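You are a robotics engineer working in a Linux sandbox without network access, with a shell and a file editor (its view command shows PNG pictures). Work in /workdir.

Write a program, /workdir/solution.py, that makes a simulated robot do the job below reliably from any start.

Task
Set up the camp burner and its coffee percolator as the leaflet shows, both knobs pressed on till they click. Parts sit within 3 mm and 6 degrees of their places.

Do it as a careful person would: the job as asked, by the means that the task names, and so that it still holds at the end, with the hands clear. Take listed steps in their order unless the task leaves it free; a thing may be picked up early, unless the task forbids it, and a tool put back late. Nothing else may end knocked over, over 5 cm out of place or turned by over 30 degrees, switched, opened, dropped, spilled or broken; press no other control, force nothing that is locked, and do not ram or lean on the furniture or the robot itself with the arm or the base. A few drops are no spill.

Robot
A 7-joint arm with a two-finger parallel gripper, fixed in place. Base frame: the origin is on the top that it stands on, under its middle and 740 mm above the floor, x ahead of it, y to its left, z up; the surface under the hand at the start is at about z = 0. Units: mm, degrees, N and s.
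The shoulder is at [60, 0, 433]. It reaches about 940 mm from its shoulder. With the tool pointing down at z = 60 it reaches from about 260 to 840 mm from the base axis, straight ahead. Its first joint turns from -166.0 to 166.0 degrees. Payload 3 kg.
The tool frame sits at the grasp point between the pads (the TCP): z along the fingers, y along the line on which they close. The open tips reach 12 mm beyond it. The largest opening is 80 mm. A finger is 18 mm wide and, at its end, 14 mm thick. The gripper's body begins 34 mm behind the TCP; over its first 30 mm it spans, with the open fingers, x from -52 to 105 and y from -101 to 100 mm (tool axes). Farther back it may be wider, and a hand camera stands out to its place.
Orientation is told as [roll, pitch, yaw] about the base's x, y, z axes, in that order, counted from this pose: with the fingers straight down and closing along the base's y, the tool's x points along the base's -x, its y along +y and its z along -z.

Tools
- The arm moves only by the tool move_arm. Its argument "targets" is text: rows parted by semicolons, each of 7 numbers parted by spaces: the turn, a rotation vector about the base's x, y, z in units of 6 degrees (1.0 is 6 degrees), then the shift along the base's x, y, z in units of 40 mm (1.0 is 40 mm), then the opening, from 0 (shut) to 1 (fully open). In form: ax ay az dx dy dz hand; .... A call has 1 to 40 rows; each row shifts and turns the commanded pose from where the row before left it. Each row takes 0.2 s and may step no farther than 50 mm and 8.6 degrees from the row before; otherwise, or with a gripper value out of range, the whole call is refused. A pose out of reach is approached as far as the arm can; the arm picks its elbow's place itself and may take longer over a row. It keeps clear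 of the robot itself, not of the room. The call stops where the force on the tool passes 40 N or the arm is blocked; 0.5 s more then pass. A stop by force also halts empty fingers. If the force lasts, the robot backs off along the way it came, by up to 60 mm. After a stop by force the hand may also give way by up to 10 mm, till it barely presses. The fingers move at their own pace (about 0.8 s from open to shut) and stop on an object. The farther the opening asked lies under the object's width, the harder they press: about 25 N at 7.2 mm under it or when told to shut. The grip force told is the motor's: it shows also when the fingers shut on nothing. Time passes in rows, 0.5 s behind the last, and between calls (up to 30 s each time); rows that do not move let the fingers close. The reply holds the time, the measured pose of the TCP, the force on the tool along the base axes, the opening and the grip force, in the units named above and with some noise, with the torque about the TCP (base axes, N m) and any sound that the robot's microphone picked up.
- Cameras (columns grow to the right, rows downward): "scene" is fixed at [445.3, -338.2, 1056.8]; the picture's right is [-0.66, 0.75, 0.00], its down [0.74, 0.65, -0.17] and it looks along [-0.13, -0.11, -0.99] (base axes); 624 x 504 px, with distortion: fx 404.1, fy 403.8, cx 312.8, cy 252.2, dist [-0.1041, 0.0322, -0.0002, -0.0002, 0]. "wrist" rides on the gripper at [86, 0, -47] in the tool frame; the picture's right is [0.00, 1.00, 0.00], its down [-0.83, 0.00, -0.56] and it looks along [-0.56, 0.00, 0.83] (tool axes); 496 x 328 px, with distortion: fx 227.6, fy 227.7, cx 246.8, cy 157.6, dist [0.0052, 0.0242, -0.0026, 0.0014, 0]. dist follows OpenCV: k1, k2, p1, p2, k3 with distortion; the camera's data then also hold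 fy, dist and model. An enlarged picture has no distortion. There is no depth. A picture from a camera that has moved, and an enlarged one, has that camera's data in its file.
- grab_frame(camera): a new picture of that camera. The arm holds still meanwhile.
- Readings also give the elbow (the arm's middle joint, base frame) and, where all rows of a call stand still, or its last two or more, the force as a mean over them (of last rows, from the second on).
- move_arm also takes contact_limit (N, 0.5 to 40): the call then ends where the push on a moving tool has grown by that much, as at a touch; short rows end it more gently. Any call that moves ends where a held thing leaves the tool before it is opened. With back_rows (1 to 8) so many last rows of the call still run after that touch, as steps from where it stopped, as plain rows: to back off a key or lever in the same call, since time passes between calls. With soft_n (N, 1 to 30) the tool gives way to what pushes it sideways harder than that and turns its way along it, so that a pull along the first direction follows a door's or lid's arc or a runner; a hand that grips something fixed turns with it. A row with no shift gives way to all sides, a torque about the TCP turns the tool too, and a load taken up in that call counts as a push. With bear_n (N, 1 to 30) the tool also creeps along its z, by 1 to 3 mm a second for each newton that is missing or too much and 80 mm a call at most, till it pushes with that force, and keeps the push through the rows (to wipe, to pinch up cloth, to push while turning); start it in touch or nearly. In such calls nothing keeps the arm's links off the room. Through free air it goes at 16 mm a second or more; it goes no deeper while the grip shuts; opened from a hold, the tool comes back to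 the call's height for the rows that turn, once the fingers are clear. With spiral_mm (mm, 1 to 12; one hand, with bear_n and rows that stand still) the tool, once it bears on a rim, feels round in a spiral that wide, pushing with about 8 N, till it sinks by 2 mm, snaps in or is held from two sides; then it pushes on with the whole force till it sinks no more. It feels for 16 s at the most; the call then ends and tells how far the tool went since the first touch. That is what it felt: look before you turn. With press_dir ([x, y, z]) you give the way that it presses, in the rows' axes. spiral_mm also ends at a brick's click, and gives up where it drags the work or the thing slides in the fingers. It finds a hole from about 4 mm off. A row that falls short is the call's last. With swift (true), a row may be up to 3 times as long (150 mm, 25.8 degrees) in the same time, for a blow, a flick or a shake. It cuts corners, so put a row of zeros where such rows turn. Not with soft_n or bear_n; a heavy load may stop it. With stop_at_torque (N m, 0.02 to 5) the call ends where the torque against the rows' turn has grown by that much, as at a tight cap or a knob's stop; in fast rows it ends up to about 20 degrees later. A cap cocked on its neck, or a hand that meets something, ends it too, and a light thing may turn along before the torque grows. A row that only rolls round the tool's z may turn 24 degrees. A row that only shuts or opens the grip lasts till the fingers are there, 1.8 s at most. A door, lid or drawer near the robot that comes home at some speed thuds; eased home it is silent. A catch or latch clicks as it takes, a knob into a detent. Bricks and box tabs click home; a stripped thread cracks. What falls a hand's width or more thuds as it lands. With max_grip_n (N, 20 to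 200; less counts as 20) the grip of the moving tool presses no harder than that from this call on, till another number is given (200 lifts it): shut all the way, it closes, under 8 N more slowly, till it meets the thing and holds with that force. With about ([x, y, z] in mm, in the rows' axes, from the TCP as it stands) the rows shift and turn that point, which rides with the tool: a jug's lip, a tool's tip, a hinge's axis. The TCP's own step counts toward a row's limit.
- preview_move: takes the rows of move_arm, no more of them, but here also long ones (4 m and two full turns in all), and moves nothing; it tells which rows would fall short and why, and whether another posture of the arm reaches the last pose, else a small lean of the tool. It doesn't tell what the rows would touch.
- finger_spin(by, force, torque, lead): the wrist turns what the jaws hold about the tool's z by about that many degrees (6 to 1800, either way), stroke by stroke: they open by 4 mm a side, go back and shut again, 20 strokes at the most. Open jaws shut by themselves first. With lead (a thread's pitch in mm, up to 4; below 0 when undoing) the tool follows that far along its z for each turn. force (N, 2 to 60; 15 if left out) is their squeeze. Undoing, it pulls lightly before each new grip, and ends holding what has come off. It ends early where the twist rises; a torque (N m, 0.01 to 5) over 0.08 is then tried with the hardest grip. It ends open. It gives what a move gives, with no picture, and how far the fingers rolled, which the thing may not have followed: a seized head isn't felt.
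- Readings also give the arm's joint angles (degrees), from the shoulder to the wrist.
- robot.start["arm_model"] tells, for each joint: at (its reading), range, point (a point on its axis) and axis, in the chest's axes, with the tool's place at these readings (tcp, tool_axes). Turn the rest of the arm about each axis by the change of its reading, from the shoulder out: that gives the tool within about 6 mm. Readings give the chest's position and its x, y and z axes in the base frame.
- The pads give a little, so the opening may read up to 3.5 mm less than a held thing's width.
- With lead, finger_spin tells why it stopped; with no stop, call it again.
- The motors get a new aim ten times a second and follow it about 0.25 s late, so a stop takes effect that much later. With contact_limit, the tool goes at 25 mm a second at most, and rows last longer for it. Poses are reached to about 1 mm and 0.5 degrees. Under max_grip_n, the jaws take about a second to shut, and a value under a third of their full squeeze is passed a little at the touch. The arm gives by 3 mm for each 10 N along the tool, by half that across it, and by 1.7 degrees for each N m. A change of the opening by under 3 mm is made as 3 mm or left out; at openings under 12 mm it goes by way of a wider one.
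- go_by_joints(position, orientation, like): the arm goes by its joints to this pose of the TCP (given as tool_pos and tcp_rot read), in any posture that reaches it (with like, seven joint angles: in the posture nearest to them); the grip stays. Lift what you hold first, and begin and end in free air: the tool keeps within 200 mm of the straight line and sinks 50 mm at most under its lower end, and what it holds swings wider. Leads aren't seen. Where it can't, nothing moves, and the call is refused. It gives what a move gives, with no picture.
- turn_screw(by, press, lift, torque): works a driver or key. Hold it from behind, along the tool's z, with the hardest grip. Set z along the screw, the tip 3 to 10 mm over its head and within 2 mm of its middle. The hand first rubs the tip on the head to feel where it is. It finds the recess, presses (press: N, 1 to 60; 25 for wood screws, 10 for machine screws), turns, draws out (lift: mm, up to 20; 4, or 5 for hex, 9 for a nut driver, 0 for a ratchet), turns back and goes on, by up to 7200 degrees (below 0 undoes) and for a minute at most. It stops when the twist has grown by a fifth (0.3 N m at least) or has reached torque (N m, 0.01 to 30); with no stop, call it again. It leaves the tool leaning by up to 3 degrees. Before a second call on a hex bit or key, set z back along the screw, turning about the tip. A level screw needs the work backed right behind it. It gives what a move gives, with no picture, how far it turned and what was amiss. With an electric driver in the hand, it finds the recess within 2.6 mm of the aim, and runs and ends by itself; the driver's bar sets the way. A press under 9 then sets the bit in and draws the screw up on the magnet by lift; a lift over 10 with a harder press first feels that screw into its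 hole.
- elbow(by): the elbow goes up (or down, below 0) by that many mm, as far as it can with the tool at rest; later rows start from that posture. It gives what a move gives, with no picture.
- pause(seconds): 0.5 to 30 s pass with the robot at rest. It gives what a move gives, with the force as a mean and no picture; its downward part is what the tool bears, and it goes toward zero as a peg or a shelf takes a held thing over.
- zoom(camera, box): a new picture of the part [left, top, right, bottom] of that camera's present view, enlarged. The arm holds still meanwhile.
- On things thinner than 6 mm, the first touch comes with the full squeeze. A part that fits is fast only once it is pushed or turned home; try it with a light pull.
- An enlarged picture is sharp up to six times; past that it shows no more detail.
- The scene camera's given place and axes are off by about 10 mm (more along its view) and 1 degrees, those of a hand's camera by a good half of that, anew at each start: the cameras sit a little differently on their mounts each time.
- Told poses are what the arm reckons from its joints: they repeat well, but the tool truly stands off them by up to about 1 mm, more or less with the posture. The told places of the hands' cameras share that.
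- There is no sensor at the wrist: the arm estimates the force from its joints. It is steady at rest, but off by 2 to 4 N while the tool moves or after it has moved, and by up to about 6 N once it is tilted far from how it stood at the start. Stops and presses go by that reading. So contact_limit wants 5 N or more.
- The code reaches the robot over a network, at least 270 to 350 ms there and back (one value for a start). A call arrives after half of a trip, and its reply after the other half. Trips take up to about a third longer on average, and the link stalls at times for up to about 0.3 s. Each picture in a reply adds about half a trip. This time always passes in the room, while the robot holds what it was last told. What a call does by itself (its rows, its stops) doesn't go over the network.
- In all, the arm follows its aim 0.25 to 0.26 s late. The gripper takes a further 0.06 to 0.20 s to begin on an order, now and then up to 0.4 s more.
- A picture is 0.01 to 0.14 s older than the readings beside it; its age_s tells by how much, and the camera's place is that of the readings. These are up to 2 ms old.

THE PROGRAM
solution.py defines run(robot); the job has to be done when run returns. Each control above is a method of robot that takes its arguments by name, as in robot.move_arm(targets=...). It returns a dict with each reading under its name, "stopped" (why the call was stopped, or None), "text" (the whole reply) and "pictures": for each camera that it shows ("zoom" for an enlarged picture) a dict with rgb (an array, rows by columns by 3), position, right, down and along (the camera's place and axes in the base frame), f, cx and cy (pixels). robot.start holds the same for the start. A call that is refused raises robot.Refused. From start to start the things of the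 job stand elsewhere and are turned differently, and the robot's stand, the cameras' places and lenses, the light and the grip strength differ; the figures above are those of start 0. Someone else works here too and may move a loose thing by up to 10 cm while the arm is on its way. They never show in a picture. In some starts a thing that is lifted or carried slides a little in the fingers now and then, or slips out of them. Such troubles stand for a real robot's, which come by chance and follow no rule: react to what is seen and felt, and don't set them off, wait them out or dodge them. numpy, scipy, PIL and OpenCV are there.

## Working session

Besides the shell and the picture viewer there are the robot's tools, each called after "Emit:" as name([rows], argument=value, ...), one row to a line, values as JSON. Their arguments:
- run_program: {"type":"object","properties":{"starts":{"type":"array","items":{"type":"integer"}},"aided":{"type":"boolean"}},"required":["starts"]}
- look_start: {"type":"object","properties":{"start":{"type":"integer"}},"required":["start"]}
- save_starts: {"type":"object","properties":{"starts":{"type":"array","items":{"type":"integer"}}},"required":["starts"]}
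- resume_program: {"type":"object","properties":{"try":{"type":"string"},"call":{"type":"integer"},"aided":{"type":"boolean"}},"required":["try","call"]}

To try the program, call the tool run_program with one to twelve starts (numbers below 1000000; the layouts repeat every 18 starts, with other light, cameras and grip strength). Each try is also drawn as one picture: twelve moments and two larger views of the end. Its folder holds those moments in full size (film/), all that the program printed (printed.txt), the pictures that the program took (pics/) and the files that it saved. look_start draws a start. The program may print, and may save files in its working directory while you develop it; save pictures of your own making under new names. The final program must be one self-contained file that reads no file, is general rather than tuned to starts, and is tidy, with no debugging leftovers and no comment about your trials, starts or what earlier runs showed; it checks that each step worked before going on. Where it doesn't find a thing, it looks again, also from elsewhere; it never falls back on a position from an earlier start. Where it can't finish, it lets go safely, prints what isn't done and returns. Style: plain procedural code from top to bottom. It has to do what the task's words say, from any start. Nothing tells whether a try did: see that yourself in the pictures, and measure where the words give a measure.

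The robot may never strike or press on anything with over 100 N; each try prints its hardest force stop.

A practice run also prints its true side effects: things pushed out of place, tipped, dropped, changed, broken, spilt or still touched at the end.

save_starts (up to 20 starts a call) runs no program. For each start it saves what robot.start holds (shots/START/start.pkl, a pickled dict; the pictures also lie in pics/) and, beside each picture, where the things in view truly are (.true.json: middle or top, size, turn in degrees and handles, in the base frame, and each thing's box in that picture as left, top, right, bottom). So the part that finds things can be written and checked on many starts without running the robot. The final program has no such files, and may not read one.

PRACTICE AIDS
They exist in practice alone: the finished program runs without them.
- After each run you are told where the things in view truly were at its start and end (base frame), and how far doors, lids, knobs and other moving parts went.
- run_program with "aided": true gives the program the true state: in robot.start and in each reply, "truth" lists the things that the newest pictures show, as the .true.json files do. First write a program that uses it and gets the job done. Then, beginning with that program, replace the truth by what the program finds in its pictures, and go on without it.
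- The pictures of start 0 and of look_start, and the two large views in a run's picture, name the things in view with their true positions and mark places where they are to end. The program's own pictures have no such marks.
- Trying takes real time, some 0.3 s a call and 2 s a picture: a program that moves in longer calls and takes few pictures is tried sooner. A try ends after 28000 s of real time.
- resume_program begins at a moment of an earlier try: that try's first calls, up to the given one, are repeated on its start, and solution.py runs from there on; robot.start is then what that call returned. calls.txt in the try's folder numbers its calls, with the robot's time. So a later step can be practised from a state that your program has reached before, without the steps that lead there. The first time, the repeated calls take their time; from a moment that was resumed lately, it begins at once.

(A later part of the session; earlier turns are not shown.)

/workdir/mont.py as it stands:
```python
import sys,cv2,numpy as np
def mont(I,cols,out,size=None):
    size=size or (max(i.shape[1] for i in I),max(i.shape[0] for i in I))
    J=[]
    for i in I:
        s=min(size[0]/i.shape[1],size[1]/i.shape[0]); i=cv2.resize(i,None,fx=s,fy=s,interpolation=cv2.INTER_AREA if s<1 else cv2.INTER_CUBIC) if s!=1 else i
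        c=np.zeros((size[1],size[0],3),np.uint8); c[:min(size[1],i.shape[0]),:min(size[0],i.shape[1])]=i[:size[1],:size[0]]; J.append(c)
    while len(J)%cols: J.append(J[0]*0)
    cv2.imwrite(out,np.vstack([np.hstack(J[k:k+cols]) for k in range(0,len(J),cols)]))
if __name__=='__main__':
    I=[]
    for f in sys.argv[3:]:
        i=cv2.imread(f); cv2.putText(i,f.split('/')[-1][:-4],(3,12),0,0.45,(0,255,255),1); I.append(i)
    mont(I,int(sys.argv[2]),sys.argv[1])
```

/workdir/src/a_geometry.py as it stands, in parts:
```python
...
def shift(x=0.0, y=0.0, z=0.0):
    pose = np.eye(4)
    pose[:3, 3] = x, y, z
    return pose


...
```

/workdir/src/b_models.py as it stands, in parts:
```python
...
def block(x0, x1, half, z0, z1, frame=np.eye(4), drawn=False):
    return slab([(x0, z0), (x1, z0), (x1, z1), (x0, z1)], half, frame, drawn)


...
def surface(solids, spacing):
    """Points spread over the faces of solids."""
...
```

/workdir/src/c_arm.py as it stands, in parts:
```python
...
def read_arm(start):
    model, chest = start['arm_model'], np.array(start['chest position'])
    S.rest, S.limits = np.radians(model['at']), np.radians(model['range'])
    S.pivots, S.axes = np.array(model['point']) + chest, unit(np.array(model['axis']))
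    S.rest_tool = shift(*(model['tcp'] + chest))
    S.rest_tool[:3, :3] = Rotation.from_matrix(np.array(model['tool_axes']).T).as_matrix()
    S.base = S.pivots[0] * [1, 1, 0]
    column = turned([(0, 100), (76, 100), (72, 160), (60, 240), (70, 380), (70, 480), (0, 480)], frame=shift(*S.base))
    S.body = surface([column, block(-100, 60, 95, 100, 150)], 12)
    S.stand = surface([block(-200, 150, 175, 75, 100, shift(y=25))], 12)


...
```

```bash
cd /workdir && cat src/d_vision.py src/e_find.py
```

```text
# ---------------------------------------------------------------- pictures

def told_camera(picture):
    pose = shift(*picture['position'])
    axes = np.stack([picture['right'], picture['down'], picture['along']], 1)
    pose[:3, :3] = Rotation.from_matrix(axes).as_matrix()
    return pose


def make_view(picture, on_hand):
    """A picture without distortion and in nearly linear light, with its camera's data."""
    rgb, centre = np.asarray(picture['rgb']), np.array([picture['cx'], picture['cy']])
    lens = np.array([[picture['f'], 0, centre[0]], [0, picture.get('fy', picture['f']), centre[1]], [0, 0, 1]])
    if np.any(picture.get('dist')):
        plain = np.array([[picture['f'], 0, centre[0]], [0, picture['f'], centre[1]], [0, 0, 1]])
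        maps = cv2.initUndistortRectifyMap(lens, np.array(picture['dist']), None, plain, rgb.shape[1::-1], cv2.CV_32F)
        rgb = cv2.remap(rgb, *maps, cv2.INTER_CUBIC, borderMode=cv2.BORDER_REPLICATE)
    light = cv2.GaussianBlur((rgb.astype(np.float32) / 255) ** 1.8, (0, 0), 0.9)
    view = SimpleNamespace(rgb=rgb, light=light, told=told_camera(picture), f=picture['f'], centre=centre,
                           size=np.array(rgb.shape[1::-1]), on_hand=on_hand, width=S.width, maps={})
    view.tool = view.told @ np.linalg.inv(S.mount)
    view.load = (S.held, view.tool @ S.grip) if S.held and on_hand else None
    view.number = S.count  #dev
    return view


def camera(view):
    return view.told @ S.mount_error if view.on_hand else view.told


def project(view, points):
    """Pixels and depths of points."""
    own = apply(np.linalg.inv(camera(view)), points)
    depth = np.maximum(own[..., 2:], 1)
    return own[..., :2] / depth * view.f + view.centre, depth[..., 0]


def inside(view, pixels):
    return ((pixels > 3) & (pixels < view.size - 4)).all(-1)


def snapshot(name='wrist'):
    return make_view(S.robot.grab_frame(camera=name)['pictures'][name], name == 'wrist')


def close_up(points, margin):
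    """An enlarged picture of the hand camera that holds the points and so many mm round them."""
    lens = S.robot.start['pictures']['wrist']
    size = np.array(lens['rgb'].shape[1::-1])
    own = apply(np.linalg.inv(S.tool @ S.mount @ S.mount_error), points)
    depth = np.maximum(own[:, 2:], 20)
    pixels = np.clip(own[:, :2] / depth * lens['f'] + [lens['cx'], lens['cy']], 0, size)
    span = np.ptp(pixels, axis=0) + 2 * margin * lens['f'] / np.median(depth)
    span = np.round(size * np.clip((span / size).max(), 1 / 6, 1))
    corner = np.round(np.clip((pixels.min(0) + pixels.max(0) - span) / 2, 0, size - span))
    box = [int(value) for value in (*corner, *(corner + span))]
    return make_view(S.robot.zoom(camera='wrist', box=box)['pictures']['zoom'], True)


FINGER_SHAPE = [slab([(-1.5, 13.5), (16, 13.5), (16, -5), (26, -22), (26, -34), (9, -34), (9, -20), (-1.5, -7)],
                     10.5, turn(z=90), drawn=False)]


def in_sight(view, name, pose, points):
    """Which points of a thing neither it, nor other things, nor the fingers hide."""
    eye = camera(view)[:3, 3]
    screens = [(SHAPES[kind(name)], pose)]
    screens += [(SHAPES[kind(other)], at) for other, at in S.things.items()
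                if other not in (name, S.held) and distance(at, pose) < 250]
    if kind(name) == 'support' and name != S.held:
        screens.append((SHAPES['holder'], pose))
    if view.on_hand:
        screens += [(FINGER_SHAPE, view.tool @ turn(z=side) @ shift(y=view.width / 2)) for side in (0, 180)]
    if view.load and view.load[0] != name:
        screens.append((SHAPES[kind(view.load[0])], view.load[1]))
    seen = inside(view, project(view, points)[0])
    for solids, at in screens:
        if seen.any():
            seen[seen] = ~hidden(solids, at, points[seen], eye)
    return seen


def visible_edges(view, name, pose, pixels_apart):
    """Points and directions, in a thing's own frame, of its edges that a view should show."""
    eye = apply(np.linalg.inv(pose), camera(view)[:3, 3])
    points, directions = outline(SHAPES[kind(name)], eye, max(0.7, pixels_apart * np.linalg.norm(eye) / view.f))
    seen = in_sight(view, name, pose, apply(pose, points))
    return points[seen], directions[seen]


def edge_pixels(view, pose, points, directions):
    """Pixels, normals in the picture and depths of a thing's edge points."""
    pixels, depth = project(view, apply(pose, points))
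    along = unit(project(view, apply(pose, points + 0.05 * directions))[0] - pixels)
    return pixels, along[:, ::-1] * [-1, 1], depth


# ---------------------------------------------------------------- matching edges

def nearest_edges(view, pixels, normals, reach):
    """How many pixels along its normal each point lies from an edge, and how clear that edge is (0 to 1)."""
    steps = np.arange(-int(reach) - 3, int(reach) + 4, dtype=np.float32)
    profile = 0
    for aside in (-1.5, 0, 1.5):
        at = (pixels + aside * normals[:, ::-1] * [-1, 1])[:, None] + normals[:, None] * steps[:, None]
        profile += cv2.remap(view.light, at.astype(np.float32), None, cv2.INTER_LINEAR, borderMode=cv2.BORDER_REPLICATE)
    slope = np.linalg.norm(profile[:, 2:] - profile[:, :-2], axis=2)
    before, middle, after = slope[:, :-2], slope[:, 1:-1], slope[:, 2:]
    contrast = middle / np.sqrt(np.linalg.norm(profile[:, 2:-2], axis=2) + 0.1)
    clear = np.clip((contrast - 0.02) / 0.08, 0, 1.5) * ((middle >= before) & (middle > after))
    best = np.arange(len(pixels)), (clear * np.exp(-0.5 * (steps[2:-2] / (0.6 * reach)) ** 2)).argmax(1)
    bend = np.minimum(before[best] - 2 * middle[best] + after[best], -1e-6)
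    offsets = steps[2:-2][best[1]] + np.clip(0.5 * (before[best] - after[best]) / bend, -0.5, 0.5)
    return offsets, np.minimum(clear[best], 1)


def edge_maps(view, scale):
    """For twelve directions, how near each pixel of the reduced picture is to an edge across it."""
    if scale not in view.maps:
        image = cv2.resize(view.light, None, fx=1 / scale, fy=1 / scale, interpolation=cv2.INTER_AREA)
        dx, dy = (cv2.Sobel(image, cv2.CV_32F, *order) for order in ((1, 0), (0, 1)))
        norm = 1.8 * (3 * np.linalg.norm(image, axis=2) + 0.1)
        xx, xy, yy = ((a * b).sum(2) / norm for a, b in ((dx, dx), (dx, dy), (dy, dy)))
        maps = []
        for angle in np.arange(12) * np.pi / 12:
            c, s = float(np.cos(angle)), float(np.sin(angle))
            across = np.sqrt(np.abs(c * c * xx + 2 * c * s * xy + s * s * yy))
            along = np.sqrt(np.abs(s * s * xx - 2 * c * s * xy + c * c * yy))
            strength = np.maximum(across - 2 * along - 0.01, 0)
            maps.append(np.pad(cv2.GaussianBlur(strength / (strength + 0.05), (0, 0), 0.7), 1))
        view.maps[scale] = np.array(maps)
    return view.maps[scale]


def sweep(view, name, pose, offsets, pitch):
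    """How well a thing's edges match with it shifted by each offset; these lie so many mm apart."""
    depth = project(view, pose[:3, 3])[1]
    scale = max(1, int(0.8 * pitch * view.f / depth + 0.5))
    points, directions = visible_edges(view, name, pose, max(3, 2 * scale))
    if len(points) < 8:
        return np.zeros(len(offsets))
    maps = edge_maps(view, scale)
    normals = edge_pixels(view, pose, points, directions)[1]
    layers = np.round(np.arctan2(normals[:, 1], normals[:, 0]) * 12 / np.pi).astype(int) % 12
    pixels = (project(view, apply(pose, points) + offsets[:, None])[0] + 0.5) / scale + 1
    column, row = (np.clip(pixels[..., i], 0, maps.shape[2 - i] - 1).astype(np.int32) for i in (0, 1))
    return maps[layers, row, column].mean(1)


def fit(view, name, pose, spread, reach, axes=np.eye(3)):
    """Draws a thing's edges onto those of a view, from a reach of so many mm down to a pixel or two.

    spread tells how far the pose may be off: mm along, then degrees about the given axes.
    Returns the pose, the share of its edges that were found, and the information on the pose.
    """
    frame = np.kron(np.eye(2), axes)
    prior, start = frame @ np.diag(1 / np.square(spread, dtype=float)) @ frame.T, pose
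    reach = max(reach * view.f / project(view, pose[:3, 3])[1], 2)
    for index, pixel_reach in enumerate([*np.geomspace(reach, 2, 8), 2, 2]):
        if index % 4 == 0:
            points, directions = visible_edges(view, name, pose, 4)
            if len(points) < 12:
                return start, 0.0, np.zeros((6, 6))
        pixels, normals, depth = edge_pixels(view, pose, points, directions)
        offsets, clear = nearest_edges(view, pixels, normals, pixel_reach)
        slant = (normals * (pixels - view.centre)).sum(1, keepdims=True) / view.f
        push = np.hstack([normals, -slant]) @ camera(view)[:3, :3].T * (view.f / depth)[:, None]
        effect = np.hstack([push, np.radians(np.cross(points @ pose[:3, :3].T, push))])
        weights = clear / (1 + (2.5 * offsets / pixel_reach) ** 2) ** 2 / pixel_reach ** 2
        information = effect.T @ (effect * weights[:, None])
        pull = effect.T @ (weights * offsets) + prior @ difference(pose, start)
        pose = moved(pose, np.linalg.solve(information + prior, pull))
    return pose, float(np.mean(clear * np.exp(-0.5 * offsets ** 2))), information


def match(view, name, starts, reach, spread, axes=np.eye(3), pitch=1.0):
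    """The best fit from several starting poses, each of them tried up to so many mm across the first two axes."""
    steps = np.arange(-reach, reach + 0.1, pitch)
    offsets = lattice(steps, steps, [0]) @ axes.T
    scores = np.array([sweep(view, name, start, offsets, pitch) for start in starts])
    fits = [fit(view, name, shift(*offsets[scores[index].argmax()]) @ starts[index], spread, 1.5 * pitch, axes)
            for index in np.argsort(-scores.max(1))[:4]]
    return max(fits, key=lambda result: result[1])


# The height of the rim by which each part is best known.
MAIN_RIM = {'gas knob': 14, 'burner head': 26, 'burner cap': 13, 'support': 44, 'pot': 120, 'pump stem': 3,
            'basket': 38, 'spreader plate': 3, 'lid': 8, 'lid knob': 14, 'burner': 48}


def stances(view, name, pose, leans):
    """Poses on the table, on a board or across its edge that keep a part's main rim on the same line of sight."""
    eye, height = camera(view)[:3, 3], MAIN_RIM[kind(name)]
    sight = apply(pose, (0, 0, height)) - eye
    options = [(np.eye(4), 0), (np.eye(4), BOARD)]
    options += [(turn(*circle_point), 5.5) for lean in leans for circle_point in circle(lean, 0, 9)]
    return [shift(*(eye + sight * (foot + lean[2, 2] * height - eye[2]) / sight[2])) @ lean
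            @ turn(z=heading(pose)) @ shift(z=-height) for lean, foot in options]


def measure_loose(view, name, pose, reach=5):
    """The pose of a loose part near the given one, and how well it fits."""
    yaws = {'support': 5, 'pot': 10}.get(kind(name), 0.01)
    level = match(view, name, stances(view, name, pose, ()), reach, [9, 9, 0.7, 0.5, 0.5, yaws])
    if kind(name) == 'support':
        return fit(view, name, level[0], [2, 2, 0.7, 1.5, 3, yaws], 1)[:2]
    leans = (4, 8) if name == 'pot' else (7, 14, 21)
    leaning = match(view, name, stances(view, name, level[0], leans)[2:], 4, [9, 9, 1.5, 5, 5, yaws])
    return leaning[:2] if leaning[1] > level[1] + 0.04 and tilt(leaning[0]) > 2.5 else level[:2]


# ---------------------------------------------------------------- looking round

def choose(tools, costs):
    """The given tool poses that the arm can take in free air, the cheapest first."""
    joints, miss = solve(tools)
    tools, joints, costs = tools[miss < 0.5], joints[miss < 0.5], costs[miss < 0.5]
    if not len(tools):
        return tools
    room = free_room(tools, joints)
    costs = costs + strain(joints) + 0.15 * np.linalg.norm(joints - S.joints, axis=1) + 10 / np.maximum(room, 1)
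    return tools[[index for index in np.argsort(costs) if room[index] > 12]]


def look_at(target, span, toward=(0, 0, -1), side=None):
    """Points the hand camera at a place from so far, along a direction and with its picture's right to a side."""
    tools = np.array([turn(z=yaw) @ DOWN @ turn(y=pitch) for yaw in range(0, 360, 15) for pitch in (34, 22, 10, -2)])
    cameras = tools @ S.mount
    tools[:, :3, 3] = target - span * cameras[:, :3, 2] - cameras[:, :3, 3]
    costs = 4 * np.linalg.norm(cameras[:, :3, 2] - unit(np.array(toward, float)), axis=1)
    if side is not None:
        costs += 2 * np.linalg.norm(cameras[:, :3, 0] - side, axis=1)
    return any(travel(tool) for tool in choose(tools, costs)[:3])


def calibrate(views):
    """Finds how the hand camera sits on its mount, and the burner's pose, from views of the burner."""
    slack = np.diag(np.square([0.3, 0.3, 0.3, 0.1, 0.1, 0.1]))
    for reach in (24, 4.5, 0):
        burner, sightings = S.things['burner'], []
        for view in views:
            steps = np.arange(-reach, reach + 1, 1.5)
            offsets = lattice(steps, steps, steps[::3]) @ camera(view)[:3, :3].T
            start = shift(*offsets[sweep(view, 'burner', burner, offsets, 1.5).argmax()]) @ burner
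            starts = [start @ turn(z=yaw) for yaw in (np.arange(-6, 6.1, 1.5) if reach else [0])]
            pose, quality, information = match(view, 'burner', starts, 1, [9, 9, 9, 0.7, 0.7, 4])
            if quality > 0.5:
                weight = np.linalg.inv(np.linalg.inv(information + 1e-6 * np.eye(6)) + slack)
                sightings.append((camera(view), pose, np.linalg.cholesky(weight).T))
        if len(sightings) < 3:
            return False

        def misfit(x):
            stands, mount = moved(burner, x[:6]), moved(np.eye(4), x[6:])
            errors = [weight @ difference(eye @ np.linalg.inv(eye @ mount) @ stands, pose)
                      for eye, pose, weight in sightings]
            return np.concatenate(errors + [stands[2, [0, 1, 3]] / [0.003, 0.003, 1], x[6:] / [15, 15, 15, 1, 1, 1]])

        x = least_squares(misfit, np.zeros(12), loss='soft_l1').x
        S.things['burner'] = upright(moved(burner, x[:6]))
        S.mount_error = S.mount_error @ moved(np.eye(4), x[6:])
    note('mount', difference(np.eye(4), S.mount_error).round(2), 'misfit', np.abs(misfit(x)).max().round(1))  #dev
    return np.median(np.abs(misfit(x))) < 1.5


def start_up(robot):
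    S.robot, S.things, S.held, S.grip, S.clicked = robot, {}, None, None, False
    S.aim, S.opening = shift(z=-1e4), 80.0
    read_arm(robot.start)
    take_readings(robot.start)
    S.mount = np.linalg.inv(S.tool) @ told_camera(robot.start['pictures']['wrist'])
    S.mount_error = np.eye(4)
```

```bash
cd /workdir && cat src/f_job.py dev/job1.py dev/hooks.py build.py
```

```text
# ---------------------------------------------------------------- taking a part

# Where a part is held: its width there, then the heights of the pads' middle, of the lowest place for the
# fingertips and of the top of what they press on.
HOLDS = {'gas knob': (28, 10, 1.5, 14), 'burner head': (48, 24, 14, 26), 'burner cap': (50, 11.5, 1.5, 13.7),
         'support': (4, 42, 20, 54), 'pot': (3.5, 111, 90, 120), 'pump stem': (7, 111, 90, 120),
         'basket': (14, 34, 10, 36), 'spreader plate': (17, 12, 3.7, 12), 'lid': (24, 20, 11, 22),
         'lid knob': (35, 10, 1.5, 16)}
# Where a part goes: what takes it, its pose on that, and how far it slides in.
SEATS = {'gas knob': ('burner', VALVE @ shift(z=26), 10), 'burner head': ('burner', shift(z=32), 16),
         'burner cap': ('burner head', shift(z=20), 6),
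         **{f'support {index + 1}': ('burner', slot @ shift(z=34), 14) for index, slot in enumerate(SLOTS)},
         'pot': ('burner', shift(z=78), 10), 'pump stem': ('pot', shift(z=3), 117),
         'basket': ('pump stem', shift(z=70), 50), 'spreader plate': ('pump stem', shift(z=108), 12),
         'lid': ('pot', shift(z=114), 10), 'lid knob': ('lid', shift(z=10), 12)}
KEYED = ('support', 'pot')
KNOBS = ('gas knob', 'lid knob')
PITCHES = (0, 10, 20, 30, 38, 46, -10, -20)


def seat_of(name):
    return S.things[SEATS[name][0]] @ SEATS[name][1]


def gap_for(name):
    """How far the jaws are opened round a part."""
    return HOLDS[kind(name)][0] + (8 if name == 'basket' else 13)


def holds(name, pitch):
    """Tool poses, in a part's frame, that hold it with the hand pitched by so much."""
    _, middle, lowest, _ = HOLDS[kind(name)]
    height = max(middle, lowest + 8.8 * np.cos(np.radians(pitch)) + 9 * abs(np.sin(np.radians(pitch))))
    hand = DOWN @ turn(y=pitch) @ shift(z=-3.2)
    if name == 'pot':
        return np.array([turn(z=angle + side) @ shift(y=41.7, z=height) @ turn(x=2) @ turn(z=yaw) @ hand
                         for angle in range(-45, 46, 15) for side in (0, 180) for yaw in (0, 180)])
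    return np.array([shift(z=height) @ turn(z=yaw) @ hand for yaw in range(0, 360, 180 if kind(name) in KEYED else 15)])


def work_costs(tools, rise, width, near, far):
    """The cost of coming straight down by rise to each tool pose; near are points that may come closer."""
    joints, miss = solve(tools)
    upper, upper_miss = solve(shift(*rise) @ tools, joints)
    costs = np.full(len(tools), np.inf)
    able = np.flatnonzero((miss < 0.5) & (upper_miss < 0.5) & (floor_room(tools) > 3))
    if len(able):
        way = [shift(*rise * share) @ tools[able] for share in np.linspace(0, 1, int(np.linalg.norm(rise) / 25) + 2)]
        far = far[np.linalg.norm(far - tools[0, :3, 3], axis=1) < 380]
        room = np.min([hand_room(poses, width, far) for poses in way]
                      + [floor_room(way[0]), arm_room(joints[able]), 4 * hand_room(way[0], width, near) + 6], 0)
        costs[able] = np.where(room > 6.1, strain(joints[able]) + strain(upper[able]) + 25 / np.maximum(room, 1), np.inf)
    return costs


def placings(name, grip):
    """Poses of a part on its seat and their costs, for a part that sits so in the hand."""
    seat = seat_of(name)
    poses = np.array([seat @ turn(z=yaw) for yaw in ([0] if kind(name) in KEYED else range(0, 360, 15))])
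    tools = poses @ np.linalg.inv(grip)
    near = np.vstack([apply(S.things[other], SKINS[kind(other)]) for other in S.built])
    costs = work_costs(tools, seat[:3, 2] * (SEATS[name][2] + 30), gap_for(name), near, obstacles([name, *S.built]))
    return poses, costs


def raised_clear(name, pose, hold):
    """A hold moved up a leaning part until the fingertips clear the board, and the overlap that is left."""
    tips = lattice((-9, 9), np.array([-1, 1]) * (gap_for(name) / 2 + 14), [12])
    if tilt(pose) > 2:
        hold = shift(z=max(0, BOARD + 1 - apply(pose @ hold, tips)[:, 2].min()) / pose[2, 2]) @ hold
    return hold, HOLDS[kind(name)][3] - apply(hold, tips)[:, 2].mean()


def plan_holds(name):
    """The holds that let the arm both take a part and seat it, the best first."""
    pose, options = S.things[name], []
    own, others = apply(pose, SKINS[kind(name)]), obstacles([name])
    for pitch in PITCHES:
        candidates, overlaps = map(np.array, zip(*[raised_clear(name, pose, hold) for hold in holds(name, pitch)]))
        costs = work_costs(pose @ candidates, pose[:3, 2] * 35, gap_for(name), own, others)
        costs += (pitch / (22 if pitch > 0 else 12)) ** 2 + np.where(overlaps > 4, 0.3 * np.maximum(10 - overlaps, 0), np.inf)
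        costs += 0.1 * np.linalg.norm(solve(pose @ candidates)[0] - S.joints, axis=1)
        seating = None
        for index in np.flatnonzero(np.isfinite(costs)):
            if seating is None or kind(name) in KEYED:
                seating = placings(name, np.linalg.inv(candidates[index]))[1].min()
            options.append((costs[index] + seating, pitch, index, candidates[index]))
    return sorted((option for option in options if np.isfinite(option[0])), key=lambda option: option[0])


def holding():
    return abs(S.width - HOLDS[kind(S.held)][0] + 1) < (2.5 if S.width < 10 else 4)


def in_reach(goal):
    return 'fall short' not in S.robot.preview_move(targets=as_rows([goal]))['text']


def take(name):
    """Picks a part up; False if it isn't in the hand afterwards."""
    refused = set()
    for _ in range(8):
        options = [option for option in plan_holds(name) if option[1:3] not in refused]
        if not options:
            return False
        cost, pitch, index, hold = options[0]
        note('hold', name, 'cost %.1f' % cost, 'pitch', pitch, index, 'of', len(options))  #dev
        pose = S.things[name]
        S.opening = gap_for(name)
        if not travel(pose @ shift(z=35) @ hold) or not in_reach(pose @ hold):
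            refused.add((pitch, index))
            continue
        if not look_again(name):
            return False
        change = difference(pose, S.things[name])
        if np.abs(change).max() > 4:
            continue
        pose = S.things[name]
        hold = raised_clear(name, pose, holds(name, pitch)[index])[0]
        glide(pose @ shift(z=30) @ hold)
        feel(pose @ hold, pace=5)
        short = distance(S.tool, pose @ hold)
        if short < 4:
            set_opening(0)
            S.held, S.grip = name, np.linalg.inv(S.tool) @ pose
            note('shut', S.width, 'short %.1f' % short)  #dev
            if holding() and glide(shift(z=35) @ S.aim, 5) and holding():
                return True
            S.held = None
        refused.add((pitch, index))
        set_opening(gap_for(name))
        glide(pose @ shift(z=35) @ hold, 5)
    return False


# ---------------------------------------------------------------- seating a part

def measure_held(view):
    """Updates how the part sits in the hand; False if it isn't seen there."""
    axes, pose = view.tool[:3, :3][:, [0, 2, 1]], view.tool @ S.grip
    starts = [view.tool @ turn(y=angle) @ S.grip for angle in (0, -3, 3, -7, 7, -12, 12)]
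    found, quality, _ = match(view, S.held, starts, 4, [3, 3, 1, 2, 2, 4], axes)
    note('in hand', S.held, 'q %.2f' % quality, difference(S.grip, np.linalg.inv(view.tool) @ found).round(1))  #dev
    if quality > 0.35:
        S.grip = np.linalg.inv(view.tool) @ found
        view.load = S.held, found
    return quality > 0.35


def measure_built(view, name):
    """Corrects the pose of a thing of the assembly, and carries the rest along."""
    pose = S.things[name]
    found, quality, _ = match(view, name, [pose], 2, [1.5, 1.5, 0.5, 0.3, 0.3, 1])
    note('target', name, 'q %.2f' % quality, difference(pose, found).round(1))  #dev
    if quality > 0.45:
        for other in S.built:
            S.things[other] = found @ np.linalg.inv(pose) @ S.things[other]
    return quality > 0.45


def settle(goal):
    """Moves to a pose and takes out what the arm falls short of it."""
    glide(goal)
    miss = difference(S.tool, goal)
    if np.abs(miss).max() > 0.3:
        glide(moved(S.aim, miss))


def seat(name):
    """Sets the held part on its seat and lets go; False if it didn't go home."""
    base, _, depth = SEATS[name]
    poses, costs = placings(name, S.grip)
    spin = np.linalg.inv(seat_of(name)) @ poses[costs.argmin()]

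    def over(height):
        return seat_of(name) @ spin @ shift(z=height) @ np.linalg.inv(S.grip)

    note('seat', name, 'cost %.1f' % costs.min())  #dev
    if not travel(over(depth + 30)) or not holding():
        return False
    for _ in range(3):
        view = close_up(np.vstack([apply(S.tool @ S.grip, SKINS[kind(name)]), apply(seat_of(name), (0, 0, depth))]), 12)
        measure_held(view)
        measure_built(view, base)
        settle(over(depth + 4))
        feel(shift(*seat_of(name)[:3, 2] * -(depth + 7)) @ S.aim, 7)
        left = difference(over(0), S.tool)
        note('sunk', left.round(1), S.force, S.width)  #dev
        if name in KNOBS:
            S.clicked = False
            feel(shift(z=-20) @ S.aim, 30, 1.5)
            left = difference(over(0), S.tool)
            note('pressed', left.round(1), S.force, S.width, S.clicked)  #dev
        if left[2] < 3 or S.clicked:
            break
        glide(over(depth + 30), 5)
    S.clicked = False
    S.things[name], S.held = seat_of(name) @ spin, None
    S.built.append(name)
    set_opening(gap_for(name))
    glide(shift(z=45) @ S.aim, 5)
    view = close_up(apply(S.things[name], SKINS[kind(name)]), 12)
    found, quality, _ = match(view, name, [S.things[name]], 3, [3, 3, 3, 4, 4, 4])
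    note('check', name, 'q %.2f' % quality, difference(S.things[name], found).round(1))  #dev
    return True
def refresh(name=None):
    for n,t in S.truth.items():
        if kind(n) in SHAPES and n not in S.built and n!=S.held and (n==name or name is None): S.things[n]=true_pose(t)
def look_again(name):
    for k in range(2):
        view=close_up(apply(S.things[name],SKINS[kind(name)]),15)
        pose,q=measure_loose(view,name,S.things[name]); t=S.truth[name]
        note('look',name,'q %.2f'%q,'tilt %.1f/%d'%(tilt(pose),t['tilt']),'err',(apply(pose,({'pot':10.6,'support':-7.5}.get(kind(name),0),0,t['size'][2]/2))-t['centre']).round(1),'z %.1f'%pose[2,3])
        if q>0.4: S.things[name]=pose; return True
        snapshot(); note('MOVED?',distance(S.things[name],true_pose(S.truth[name]))); refresh(name); return True
def prepare(robot):
    start_up(robot); S.built=['burner']
    scene=told_camera(robot.start['pictures']['scene']); aim=scene[:3,3]-scene[:3,2]*scene[2,3]/scene[2,2]
    glide(shift(z=max(0,390-S.tool[2,3]))@S.tool,20)
    look_at(aim,460); snapshot()
    B=true_pose(S.truth['burner']); S.things['burner']=B
    out=unit(B[:3,3]-S.base); side=np.cross([0,0,1],out); views=[]; tilted={}
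    pts=lambda n:apply(S.things[n] if n in S.things else true_pose(S.truth[n]),SKINS[kind(n)])
    for away,sd in ((240,-side),(-240,side)):
        P=B[:3,3]+away*out
        look_at(P,440,side=sd); snapshot()
        for n in list(S.truth):
            if kind(n) in SHAPES and S.truth[n]['tilt'] and np.linalg.norm(true_pose(S.truth[n])[:3,3]-P)<260: tilted[n]=close_up(pts(n),25)
        views.append(close_up(pts('burner'),25))
    snapshot('scene')
    for a in (0,90,180):
        if look_at(B[:3,3]+[0,0,48],215,side=turn(z=a)[:3,:3]@side): views.append(close_up(pts('burner'),15))
    calibrate(views); refresh()
    for n in [k for k in S.things if kind(k)=='support']: S.things['holder'+n[-2:]]=S.things[n]
    for n,v in tilted.items(): S.things[n]=measure_loose(v,n,S.things[n])[0]
def run(robot):
    robot=Spy(robot); prepare(robot)
    try:
        for name in SEATS:
            if not take(name): print('take failed',name); break
            if not seat(name): print('seat failed',name); break
        glide(shift(z=60)@S.aim); snapshot('scene')
    finally: save()

import pickle,time as _time
np.set_printoptions(suppress=True,linewidth=200)
S.count=0; S.truth={}; S.now=0; S.records=[]; S.logfile=None; S.t0=_time.time()
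NAMES={'camp burner':'burner','pot support':'support','coffee pot':'pot','coffee basket':'basket','pot lid':'lid','percolator leaflet':'leaflet'}
def note(*a):
    if S.logfile: print('%6.1f %4.0f p%d'%(S.now,_time.time()-S.t0,S.count),*a,file=S.logfile,flush=True)
def true_pose(t):
    n=NAMES.get(t['name'],t['name']); h=t['size'][2]
    T=shift(*t['centre'])@turn(z=t['yaw'])@shift(z=-h/2)
    return T@{'burner':shift(y=18),'pot':shift(x=-10.6),'support':shift(x=7.5),'leaflet':shift(y=-96)}.get(n,np.eye(4))
def learn(truth):
    for t in truth or []:
        n=NAMES.get(t['name'],t['name'])
        if n=='support':
            old=[k for k in S.truth if kind(k)==n and np.linalg.norm(np.subtract(S.truth[k]['centre'],t['centre']))<15]
            n=old[0] if old else 'support %d'%(1+sum(kind(k)==n for k in S.truth))
        if t.get('size'): S.truth[n]=t
class Spy:
    def __init__(s,robot):
        s.r=robot; s.start=robot.start; s.Refused=robot.Refused; learn(robot.start.get('truth')); S.logfile=open('log.txt','w')
    def __getattr__(s,name):
        def call(**k):
            r=getattr(s.r,name)(**k); S.now=r.get('time',S.now)
            if r.get('pictures'):
                S.count+=1; learn(r.get('truth'))
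                S.records.append(dict(number=S.count,camera=k.get('camera'),truth=r.get('truth'),width=S.width,held=S.held,grip=S.grip,things=dict(S.things),mount=S.mount,mount_error=S.mount_error,tool=S.tool))
            if 'tool_pos' in r and (r['stopped'] or 'sound' in r['text'] or 'hear' in r['text']): note('  <',name,r['tool_pos'],r['ft_force'],r['text'].split(']]')[-1].replace('\n',' ')[:260])
            return r
        return call
def save(): pickle.dump(dict(records=S.records,truth=S.truth,things=S.things,mount_error=S.mount_error),open('log.pkl','wb'))
#!/usr/bin/env python3
"""build.py final | build.py [dev files...]"""
import sys,glob,re
src=''.join(open(f).read() for f in sorted(glob.glob('/workdir/src/*.py')))
if sys.argv[1:]==['final']:
    src=''.join(l for l in src.splitlines(True) if not l.rstrip().endswith('#dev'))
else:
    src+='\n'+''.join(open('/workdir/dev/'+f).read()+'\n' for f in ['hooks.py']+sys.argv[1:])
open('/workdir/solution.py','w').write(src); compile(src,'solution.py','exec'); print(len(src.splitlines()),'lines')
```

```bash
cd /workdir && cat dev/off.py tmp/u5.py tmp/u6.py && cat tmp/sum.txt | head -80
```

```text
import os; os.environ['OMP_NUM_THREADS']=os.environ['OPENBLAS_NUM_THREADS']='1'
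import glob,json,pickle,sys
sys.path.insert(0,'/workdir')
from mont import mont
exec(''.join(open(f).read() for f in sorted(glob.glob('/workdir/src/*.py')))+open('/workdir/dev/hooks.py').read())
cv2.setNumThreads(1)
def boot(s):
    st=pickle.load(open(f'/workdir/shots/{s%18}/start.pkl','rb')); start_up(SimpleNamespace(start=st))
def load(run):
    run=run if '/' in run else '/workdir/runs/'+run
    boot(int(run.split('start')[-1])); L=pickle.load(open(run+'/log.pkl','rb')); S.truth=L['truth']; S.mount_error=L['mount_error']; S.final=L['things']
    files=[f for f in sorted(glob.glob(run+'/pics/*.png'),key=lambda f:int(os.path.basename(f).split('_')[0])) if not os.path.basename(f).startswith('000')]; V=[]
    for f,r in zip(files,L['records']):
        p=json.load(open(f[:-3]+'json')); p['rgb']=cv2.imread(f)[:,:,::-1]; S.mount=r['mount']; S.width=r['width']; S.held=r['held']; S.grip=r['grip']; S.count=r['number']
        v=make_view(p,r['camera']=='wrist'); v.rec=r; v.wide=not f.endswith('zoom.png'); V.append(v)
    S.held=None; return V
def drawn(v,items,sc=1,text=''):
    im=cv2.resize(np.ascontiguousarray(v.rgb[:,:,::-1]),None,fx=sc,fy=sc,interpolation=cv2.INTER_CUBIC)
    for n,T in items:
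        X,_=visible_edges(v,n,T,5/sc)
        for a in project(v,apply(T,X))[0]: cv2.circle(im,tuple(np.round((a*sc+(sc-1)/2)*16).astype(int)),14,(0,255,0),-1,cv2.LINE_AA,4)
    cv2.putText(im,text,(3,16),0,0.55,(255,0,255),2); return im
SURVEYS=sorted(glob.glob('/workdir/runs/01[23]_start*'),key=lambda r:int(r.split('start')[-1]))
exec(open('/workdir/dev/off.py').read())
import time
A=[pickle.load(open(f'/workdir/tmp/fit{i}.pkl','rb')) for i in (0,1)]
for run in SURVEYS[int(sys.argv[1])::2]:
    load(run); S.things={n:true_pose(t) for n,t in S.truth.items() if kind(n) in SHAPES}; S.built=['burner']; o=[]; t0=time.time()
    for k in A[0]:
        for l in A[0][k]+A[1][k]:
            if l[8]==run and l[5]: S.things[l[7]]=l[6]
    for n in [k for k in S.things if kind(k)=='support']: S.things['holder'+n[-2:]]=S.things[n]
    for name in SEATS:
        P=plan_holds(name); o.append('%4.1f/%-3d'%P[0][:2] if P else '  NONE  '); S.things[name]=seat_of(name); S.built.append(name)
    print(run[-2:],' '.join(o),'%.0fs'%(time.time()-t0),flush=True)
exec(open('/workdir/dev/off.py').read())
A=[pickle.load(open(f'/workdir/tmp/fit{i}.pkl','rb')) for i in (0,1)]
for run in SURVEYS[int(sys.argv[1])::2]:
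    load(run); S.things={n:true_pose(t) for n,t in S.truth.items() if kind(n) in SHAPES}; S.built=['burner']
    for k in A[0]:
        for l in A[0][k]+A[1][k]:
            if l[8]==run and l[5]: S.things[l[7]]=l[6]
    for n in [k for k in S.things if kind(k)=='support']: S.things['holder'+n[-2:]]=S.things[n]
    for name in SEATS:
        if not plan_holds(name):
            pose=S.things[name]; own,oth=apply(pose,SKINS[kind(name)]),obstacles([name]); r=[]
            for p in PITCHES:
                H,ov=map(np.array,zip(*[raised_clear(name,pose,h) for h in holds(name,p)])); c=work_costs(pose@H,pose[:3,2]*35,gap_for(name),own,oth)
                c0=work_costs(pose@H,pose[:3,2]*35,gap_for(name),own,own[:1]+[0,0,-300])
                pl=[np.isfinite(placings(name,np.linalg.inv(h))[1].min()) for h in (H if kind(name) in KEYED else H[:1])]
                r.append('%d:%d/%d/%d,%s'%(p,(ov>4).sum(),np.isfinite(c0).sum(),np.isfinite(c).sum(),''.join('01'[int(x)] for x in pl)))
            keep=dict(S.things); bl=[]
            for o in [o for o in keep if o not in S.built and o!=name]:
                S.things={k:v for k,v in keep.items() if k!=o}
                if plan_holds(name): bl.append(o)
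            S.things=keep; st=S.stand; S.stand=st[:1]
            if plan_holds(name): bl.append('STAND')
            S.stand=st
            print(run[-2:],name,'tilt %d'%tilt(pose),' '.join(r),bl,flush=True)
        S.things[name]=seat_of(name); S.built.append(name)
===== 0 [-104.7, -425.4, 272.1] [0.0, 0.0, -0.1] [ 445.3 -338.2 1056.8] [-0.1285 -0.1143 -0.9851] [-0.6646  0.7472  0.    ] 404.1 (504, 624, 3) (328, 496, 3) 227.6
   burner cap [216.0, -722.0, 16.0] [50.0, 50.0, 16.0] yaw 163.0 tilt 0 [8.0, 24.0] r=754 
   burner head [93.0, -807.0, 21.0] [48.0, 48.0, 26.0] yaw 120.0 tilt 0 [8.0, 34.0] r=812 
   camp burner [177.0, -487.0, 24.0] [144.0, 180.0, 48.0] yaw 84.0 tilt 0 [0.0, 48.0] r=518 
   coffee basket [165.0, -156.0, 27.0] [70.0, 70.0, 38.0] yaw 90.0 tilt 0 [8.0, 46.0] r=227 
   coffee pot [100.0, -293.0, 68.0] [146.0, 96.0, 120.0] yaw 120.0 tilt 0 [8.0, 128.0] r=310 
   coffee pot board [170.0, -248.0, 4.0] [260.0, 270.0, 8.0] yaw 90.0 tilt 0 [0.0, 8.0] r=301 
   gas knob [115.0, -623.0, 16.0] [28.0, 28.0, 16.0] yaw -137.0 tilt 0 [8.0, 24.0] r=634 
   lid knob [23.0, -785.0, 18.0] [36.0, 36.0, 26.0] yaw -96.0 tilt 20 [-1.0, 38.0] r=785 
   percolator leaflet [-132.0, -503.0, 133.0] [420.0, 193.0, 265.0] yaw 88.0 tilt 0 [0.0, 265.0] r=520 
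   pot lid [245.0, -308.0, 19.0] [90.0, 90.0, 22.0] yaw 90.0 tilt 0 [8.0, 30.0] r=394 
   pot support [168.0, -651.0, 35.0] [31.0, 4.0, 54.0] yaw 90.0 tilt 0 [8.0, 62.0] r=672 
   pot support [218.0, -651.0, 35.0] [31.0, 4.0, 54.0] yaw 90.0 tilt 0 [8.0, 62.0] r=687 
   pot support [268.0, -651.0, 35.0] [31.0, 4.0, 54.0] yaw 90.0 tilt 0 [8.0, 62.0] r=704 
   pump stem [35.0, -670.0, 68.0] [50.0, 50.0, 120.0] yaw 177.0 tilt 0 [8.0, 128.0] r=671 
   spreader plate [298.0, -130.0, 14.0] [70.0, 70.0, 12.0] yaw 91.0 tilt 0 [8.0, 20.0] r=325 
===== 1 [484.6, 21.3, 295.2] [0.0, 0.0, 0.1] [ 835.   114.2 1016.5] [-0.271  -0.0144 -0.9625] [-0.053   0.9986  0.    ] 418.2 (504, 624, 3) (328, 496, 3) 227.6
   burner board [325.0, 33.0, 12.0] [230.0, 270.0, 23.0] yaw 45.0 tilt 0 [0.0, 23.0] r=327 
   burner cap [177.0, 63.0, 16.0] [50.0, 50.0, 16.0] yaw 60.0 tilt 0 [8.0, 24.0] r=188 
   burner head [484.0, -18.0, 13.0] [48.0, 48.0, 26.0] yaw -148.0 tilt 0 [0.0, 26.0] r=484 
   camp burner [506.0, 157.0, 24.0] [144.0, 180.0, 48.0] yaw 41.0 tilt 0 [0.0, 48.0] r=530 
   coffee basket [715.0, 416.0, 27.0] [70.0, 70.0, 38.0] yaw 38.0 tilt 0 [8.0, 46.0] r=827 
   coffee pot [461.0, 356.0, 66.0] [146.0, 96.0, 120.0] yaw 46.0 tilt 7 [-3.0, 136.0] r=582 
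   pot lid [664.0, 234.0, 19.0] [90.0, 90.0, 22.0] yaw 111.0 tilt 0 [8.0, 30.0] r=704 
   pot support [366.0, 74.0, 35.0] [31.0, 4.0, 54.0] yaw 45.0 tilt 0 [8.0, 62.0] r=373 
   pot support [401.0, 39.0, 35.0] [31.0, 4.0, 54.0] yaw 45.0 tilt 0 [8.0, 62.0] r=403 
   pot support [437.0, 3.0, 35.0] [31.0, 4.0, 54.0] yaw 45.0 tilt 0 [8.0, 62.0] r=437 
   pump stem [320.0, 163.0, 68.0] [50.0, 50.0, 120.0] yaw 155.0 tilt 0 [8.0, 128.0] r=359 
   spreader plate [798.0, 362.0, 14.0] [70.0, 70.0, 12.0] yaw 114.0 tilt 0 [8.0, 20.0] r=876 
   yellow cloth [203.0, -185.0, 19.0] None yaw None tilt None None r=275 {'corners': [[214.0, -101.0, 8.0], [144.0, -153.0, 29.0], [203.0, -290.0, 1.0], [298.0, -195.0, 13.0]], 'top_z': 53.0, 'own_corners': [[200.0, -194.0, 1.0], [259.0, -119.0, 6.0], [245.0, -112.0, 23.0], [203.0, -290.0, 1.0]], 'lies_open': 0.29}
===== 2 [535.6, -45.4, 268.0] [0.0, 0.0, -0.1] [ 330.2 -489.2 1011.5] [ 0.1689  0.1532 -0.9737] [ 0.672  -0.7405  0.    ] 457.7 (504, 624, 3) (328, 496, 3) 227.6
   burner board [222.0, -222.0, 12.0] [230.0, 270.0, 23.0] yaw 0.0 tilt 0 [0.0, 23.0] r=314 
   burner cap [209.0, -366.0, 13.0] [50.0, 50.0, 16.0] yaw -39.0 tilt 21 [-7.0, 33.0] r=421 
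   burner head [200.0, -123.0, 21.0] [48.0, 48.0, 26.0] yaw 91.0 tilt 0 [8.0, 34.0] r=235 
   camp burner [459.0, -204.0, 24.0] [144.0, 180.0, 48.0] yaw 4.0 tilt 0 [0.0, 48.0] r=502 
   coffee basket [790.0, -223.0, 27.0] [70.0, 70.0, 38.0] yaw 3.0 tilt 0 [8.0, 46.0] r=821 
   coffee pot [650.0, -164.0, 68.0] [146.0, 96.0, 120.0] yaw 33.0 tilt 0 [8.0, 128.0] r=670 
   coffee pot board [699.0, -232.0, 4.0] [260.0, 270.0, 8.0] yaw 3.0 tilt 0 [0.0, 8.0] r=736 
   gas knob [146.0, -147.0, 16.0] [28.0, 28.0, 16.0] yaw -107.0 tilt 0 [8.0, 24.0] r=207 
   lid knob [277.0, -73.0, 18.0] [36.0, 36.0, 26.0] yaw 22.0 tilt 17 [-2.0, 37.0] r=286 
   percolator leaflet [396.0, 88.0, 133.0] [420.0, 193.0, 265.0] yaw -1.0 tilt 0 [0.0, 265.0] r=406 
   pot lid [620.0, -345.0, 19.0] [90.0, 90.0, 22.0] yaw -40.0 tilt 0 [8.0, 30.0] r=710 
   pot support [280.0, -321.0, 35.0] [31.0, 4.0, 54.0] yaw 0.0 tilt 0 [8.0, 62.0] r=426 
   pot support [280.0, -271.0, 35.0] [31.0, 4.0, 54.0] yaw 0.0 tilt 0 [8.0, 62.0] r=390 
   pot support [280.0, -221.0, 35.0] [31.0, 4.0, 54.0] yaw 0.0 tilt 0 [8.0, 62.0] r=357 
   pump stem [287.0, -136.0, 68.0] [50.0, 50.0, 120.0] yaw 0.0 tilt 0 [8.0, 128.0] r=318 
   spreader plate [800.0, -310.0, 14.0] [70.0, 70.0, 12.0] yaw -175.0 tilt 0 [8.0, 20.0] r=858 
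===== 3 [32.6, -429.9, 269.1] [0.0, 0.0, 0.0] [ 507.8 -439.7  998.7] [-0.3    -0.0201 -0.9537] [-0.067   0.9978  0.    ] 497.7 (504, 624, 3) (328, 496, 3) 227.6
   burner board [178.0, -703.0, 12.0] [230.0, 270.0, 23.0] yaw 90.0 tilt 0 [0.0, 23.0] r=725 
   burner cap [139.0, -809.0, 16.0] [50.0, 50.0, 16.0] yaw 72.0 tilt 0 [8.0, 24.0] r=821 
   burner head [269.0, -722.0, 23.0] [48.0, 48.0, 26.0] yaw 90.0 tilt 0 [10.0, 36.0] r=770 
   camp burner [142.0, -489.0, 24.0] [144.0, 180.0, 48.0] yaw 95.0 tilt 0 [0.0, 48.0] r=509 
   coffee basket [187.0, -163.0, 27.0] [70.0, 70.0, 38.0] yaw 88.0 tilt 0 [8.0, 46.0] r=248 
   coffee pot [116.0, -297.0, 68.0] [146.0, 96.0, 120.0] yaw 118.0 tilt 0 [8.0, 128.0] r=319 
   coffee pot board [188.0, -255.0, 4.0] [260.0, 270.0, 8.0] yaw 88.0 tilt 0 [0.0, 8.0] r=317 
   gas knob [228.0, -806.0, 16.0] [28.0, 28.0, 16.0] yaw 59.0 tilt 0 [8.0, 24.0] r=838 
   lid knob [73.0, -701.0, 21.0] [36.0, 36.0, 26.0] yaw 134.0 tilt 0 [8.0, 34.0] r=705 
   percolator leaflet [-139.0, -576.0, 133.0] [420.0, 193.0, 265.0] yaw 80.0 tilt 0 [0.0, 265.0] r=593 
   pot lid [292.0, -329.0, 19.0] [90.0, 90.0, 22.0] yaw 124.0 tilt 0 [8.0, 30.0] r=440 
   pot support [178.0, -645.0, 35.0] [31.0, 4.0, 54.0] yaw 90.0 tilt 0 [8.0, 62.0] r=669 
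   pot support [228.0, -645.0, 35.0] [31.0, 4.0, 54.0] yaw 90.0 tilt 0 [8.0, 62.0] r=684 
   pot support [278.0, -645.0, 35.0] [31.0, 4.0, 54.0] yaw 90.0 tilt 0 [8.0, 62.0] r=702 
   pump stem [93.0, -638.0, 68.0] [50.0, 50.0, 120.0] yaw 90.0 tilt 0 [8.0, 128.0] r=645 
   spreader plate [283.0, -199.0, 14.0] [70.0, 70.0, 12.0] yaw 88.0 tilt 0 [8.0, 20.0] r=346 
===== 4 [479.3, -118.6, 265.3] [0.0, -0.1, -0.1] [ 668.7  159.1 1364.6] [-0.149  -0.234  -0.9608] [-0.8434  0.5372  0.    ] 601.1 (504, 624, 3) (328, 496, 3) 227.6
   burner board [632.0, -385.0, 12.0] [230.0, 270.0, 23.0] yaw 130.0 tilt 0 [0.0, 23.0] r=740 
   burner cap [725.0, -388.0, 16.0] [50.0, 50.0, 16.0] yaw 148.0 tilt 0 [8.0, 24.0] r=822 
   burner head [681.0, -468.0, 21.0] [48.0, 48.0, 26.0] yaw 89.0 tilt 0 [8.0, 34.0] r=826 
   camp burner [455.0, -215.0, 24.0] [144.0, 180.0, 48.0] yaw 131.0 tilt 0 [0.0, 48.0] r=503 
   coffee basket [227.0, 6.0, 27.0] [70.0, 70.0, 38.0] yaw 135.0 tilt 0 [8.0, 46.0] r=227 
   coffee pot [278.0, -137.0, 68.0] [146.0, 96.0, 120.0] yaw 165.0 tilt 0 [8.0, 128.0] r=310 
   coffee pot board [296.0, -55.0, 4.0] [260.0, 270.0, 8.0] yaw 135.0 tilt 0 [0.0, 8.0] r=301 
   gas knob [737.0, -307.0, 16.0] [28.0, 28.0, 16.0] yaw 30.0 tilt 0 [8.0, 24.0] r=798 
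   lid knob [582.0, -515.0, 21.0] [36.0, 36.0, 26.0] yaw -9.0 tilt 0 [8.0, 34.0] r=777 
   percolator leaflet [184.0, -394.0, 133.0] [420.0, 193.0, 265.0] yaw 122.0 tilt 0 [0.0, 265.0] r=435 
   pot lid [391.0, -45.0, 19.0] [90.0, 90.0, 22.0] yaw 135.0 tilt 0 [8.0, 30.0] r=394 
   pot support [595.0, -341.0, 35.0] [31.0, 4.0, 54.0] yaw 130.0 tilt 0 [8.0, 62.0] r=686 
   pot support [633.0, -309.0, 35.0] [31.0, 4.0, 54.0] yaw 130.0 tilt 0 [8.0, 62.0] r=704 
   pot support [671.0, -277.0, 35.0] [31.0, 4.0, 54.0] yaw 130.0 tilt 0 [8.0, 62.0] r=726 
   pump stem [462.0, -426.0, 64.0] [50.0, 50.0, 120.0] yaw 49.0 tilt 17 [-1.0, 130.0] r=628 
```

View /workdir/start0/pics/000_scene.png

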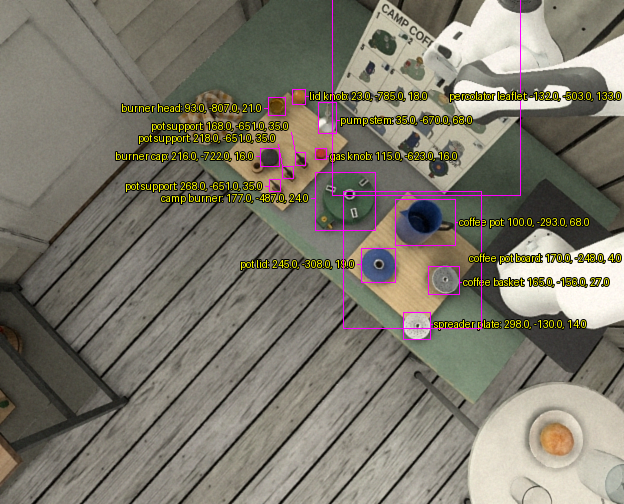

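```bash
cd /workdir && python - <<'E'
import re
s=open('src/c_arm.py').read()
s=s.replace("S.stand = surface([block(-200, 150, 175, 75, 100, shift(y=25))], 12)","S.stand = surface([block(-200, 150, 203, 75, 100, shift(y=72))], 12)")
open('src/c_arm.py','w').write(s)
E
./build.py job1.py
```

```text
1038 lines
```

Emit:
run_program(starts=[12], aided=true)

```text
start 12: the program ran to its end; ended at 481 s after 201 calls; force stops 0; side effects: none; picture: runs/014_start12/film.png
truly, at the start (base frame, mm): camp burner middle [162.0, -493.0, 24.0], turned -50.0 degrees; burner head middle [109.0, -308.0, 21.0], turned 135.0 degrees; burner cap middle [-131.0, -339.0, 16.0], turned -62.0 degrees; pot support middle [-16.0, -438.0, 35.0], turned -47.0 degrees; pot support middle [21.0, -404.0, 35.0], turned -47.0 degrees; pot support middle [57.0, -370.0, 35.0], turned -47.0 degrees; coffee pot middle [364.0, -576.0, 68.0], turned -13.0 degrees; pump stem middle [56.0, -243.0, 68.0], turned 16.0 degrees; coffee basket middle [420.0, -717.0, 27.0], turned -43.0 degrees; spreader plate middle [303.0, -758.0, 14.0], turned 12.0 degrees; pot lid middle [230.0, -653.0, 19.0], turned -142.0 degrees; gas knob middle [-72.0, -305.0, 16.0], turned 172.0 degrees; lid knob middle [6.0, -191.0, 21.0], turned -35.0 degrees; percolator leaflet middle [423.0, -266.0, 133.0], turned -34.0 degrees; burner board middle [18.0, -328.0, 12.0], turned -47.0 degrees
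truly, at the end (base frame, mm): camp burner middle [162.0, -493.0, 24.0], turned -50.0 degrees; pot support middle [209.0, -454.0, 61.0], turned 39.0 degrees; pot support middle [135.0, -466.0, 61.0], turned 160.0 degrees; pot support middle [184.0, -524.0, 61.0], turned -81.0 degrees; coffee pot middle [184.0, -491.0, 138.0], turned -52.0 degrees; pot lid middle [178.0, -482.0, 203.0], turned -156.0 degrees; gas knob middle [107.0, -539.0, 34.0], turned 25.0 degrees; lid knob middle [178.0, -482.0, 215.0], turned -6.0 degrees; burner board middle [19.0, -328.0, 12.0], turned -47.0 degrees; percolator leaflet middle [423.0, -266.0, 133.0], turned -34.0 degrees; coffee pot board middle [350.0, -658.0, 4.0], turned -43.0 degrees
```

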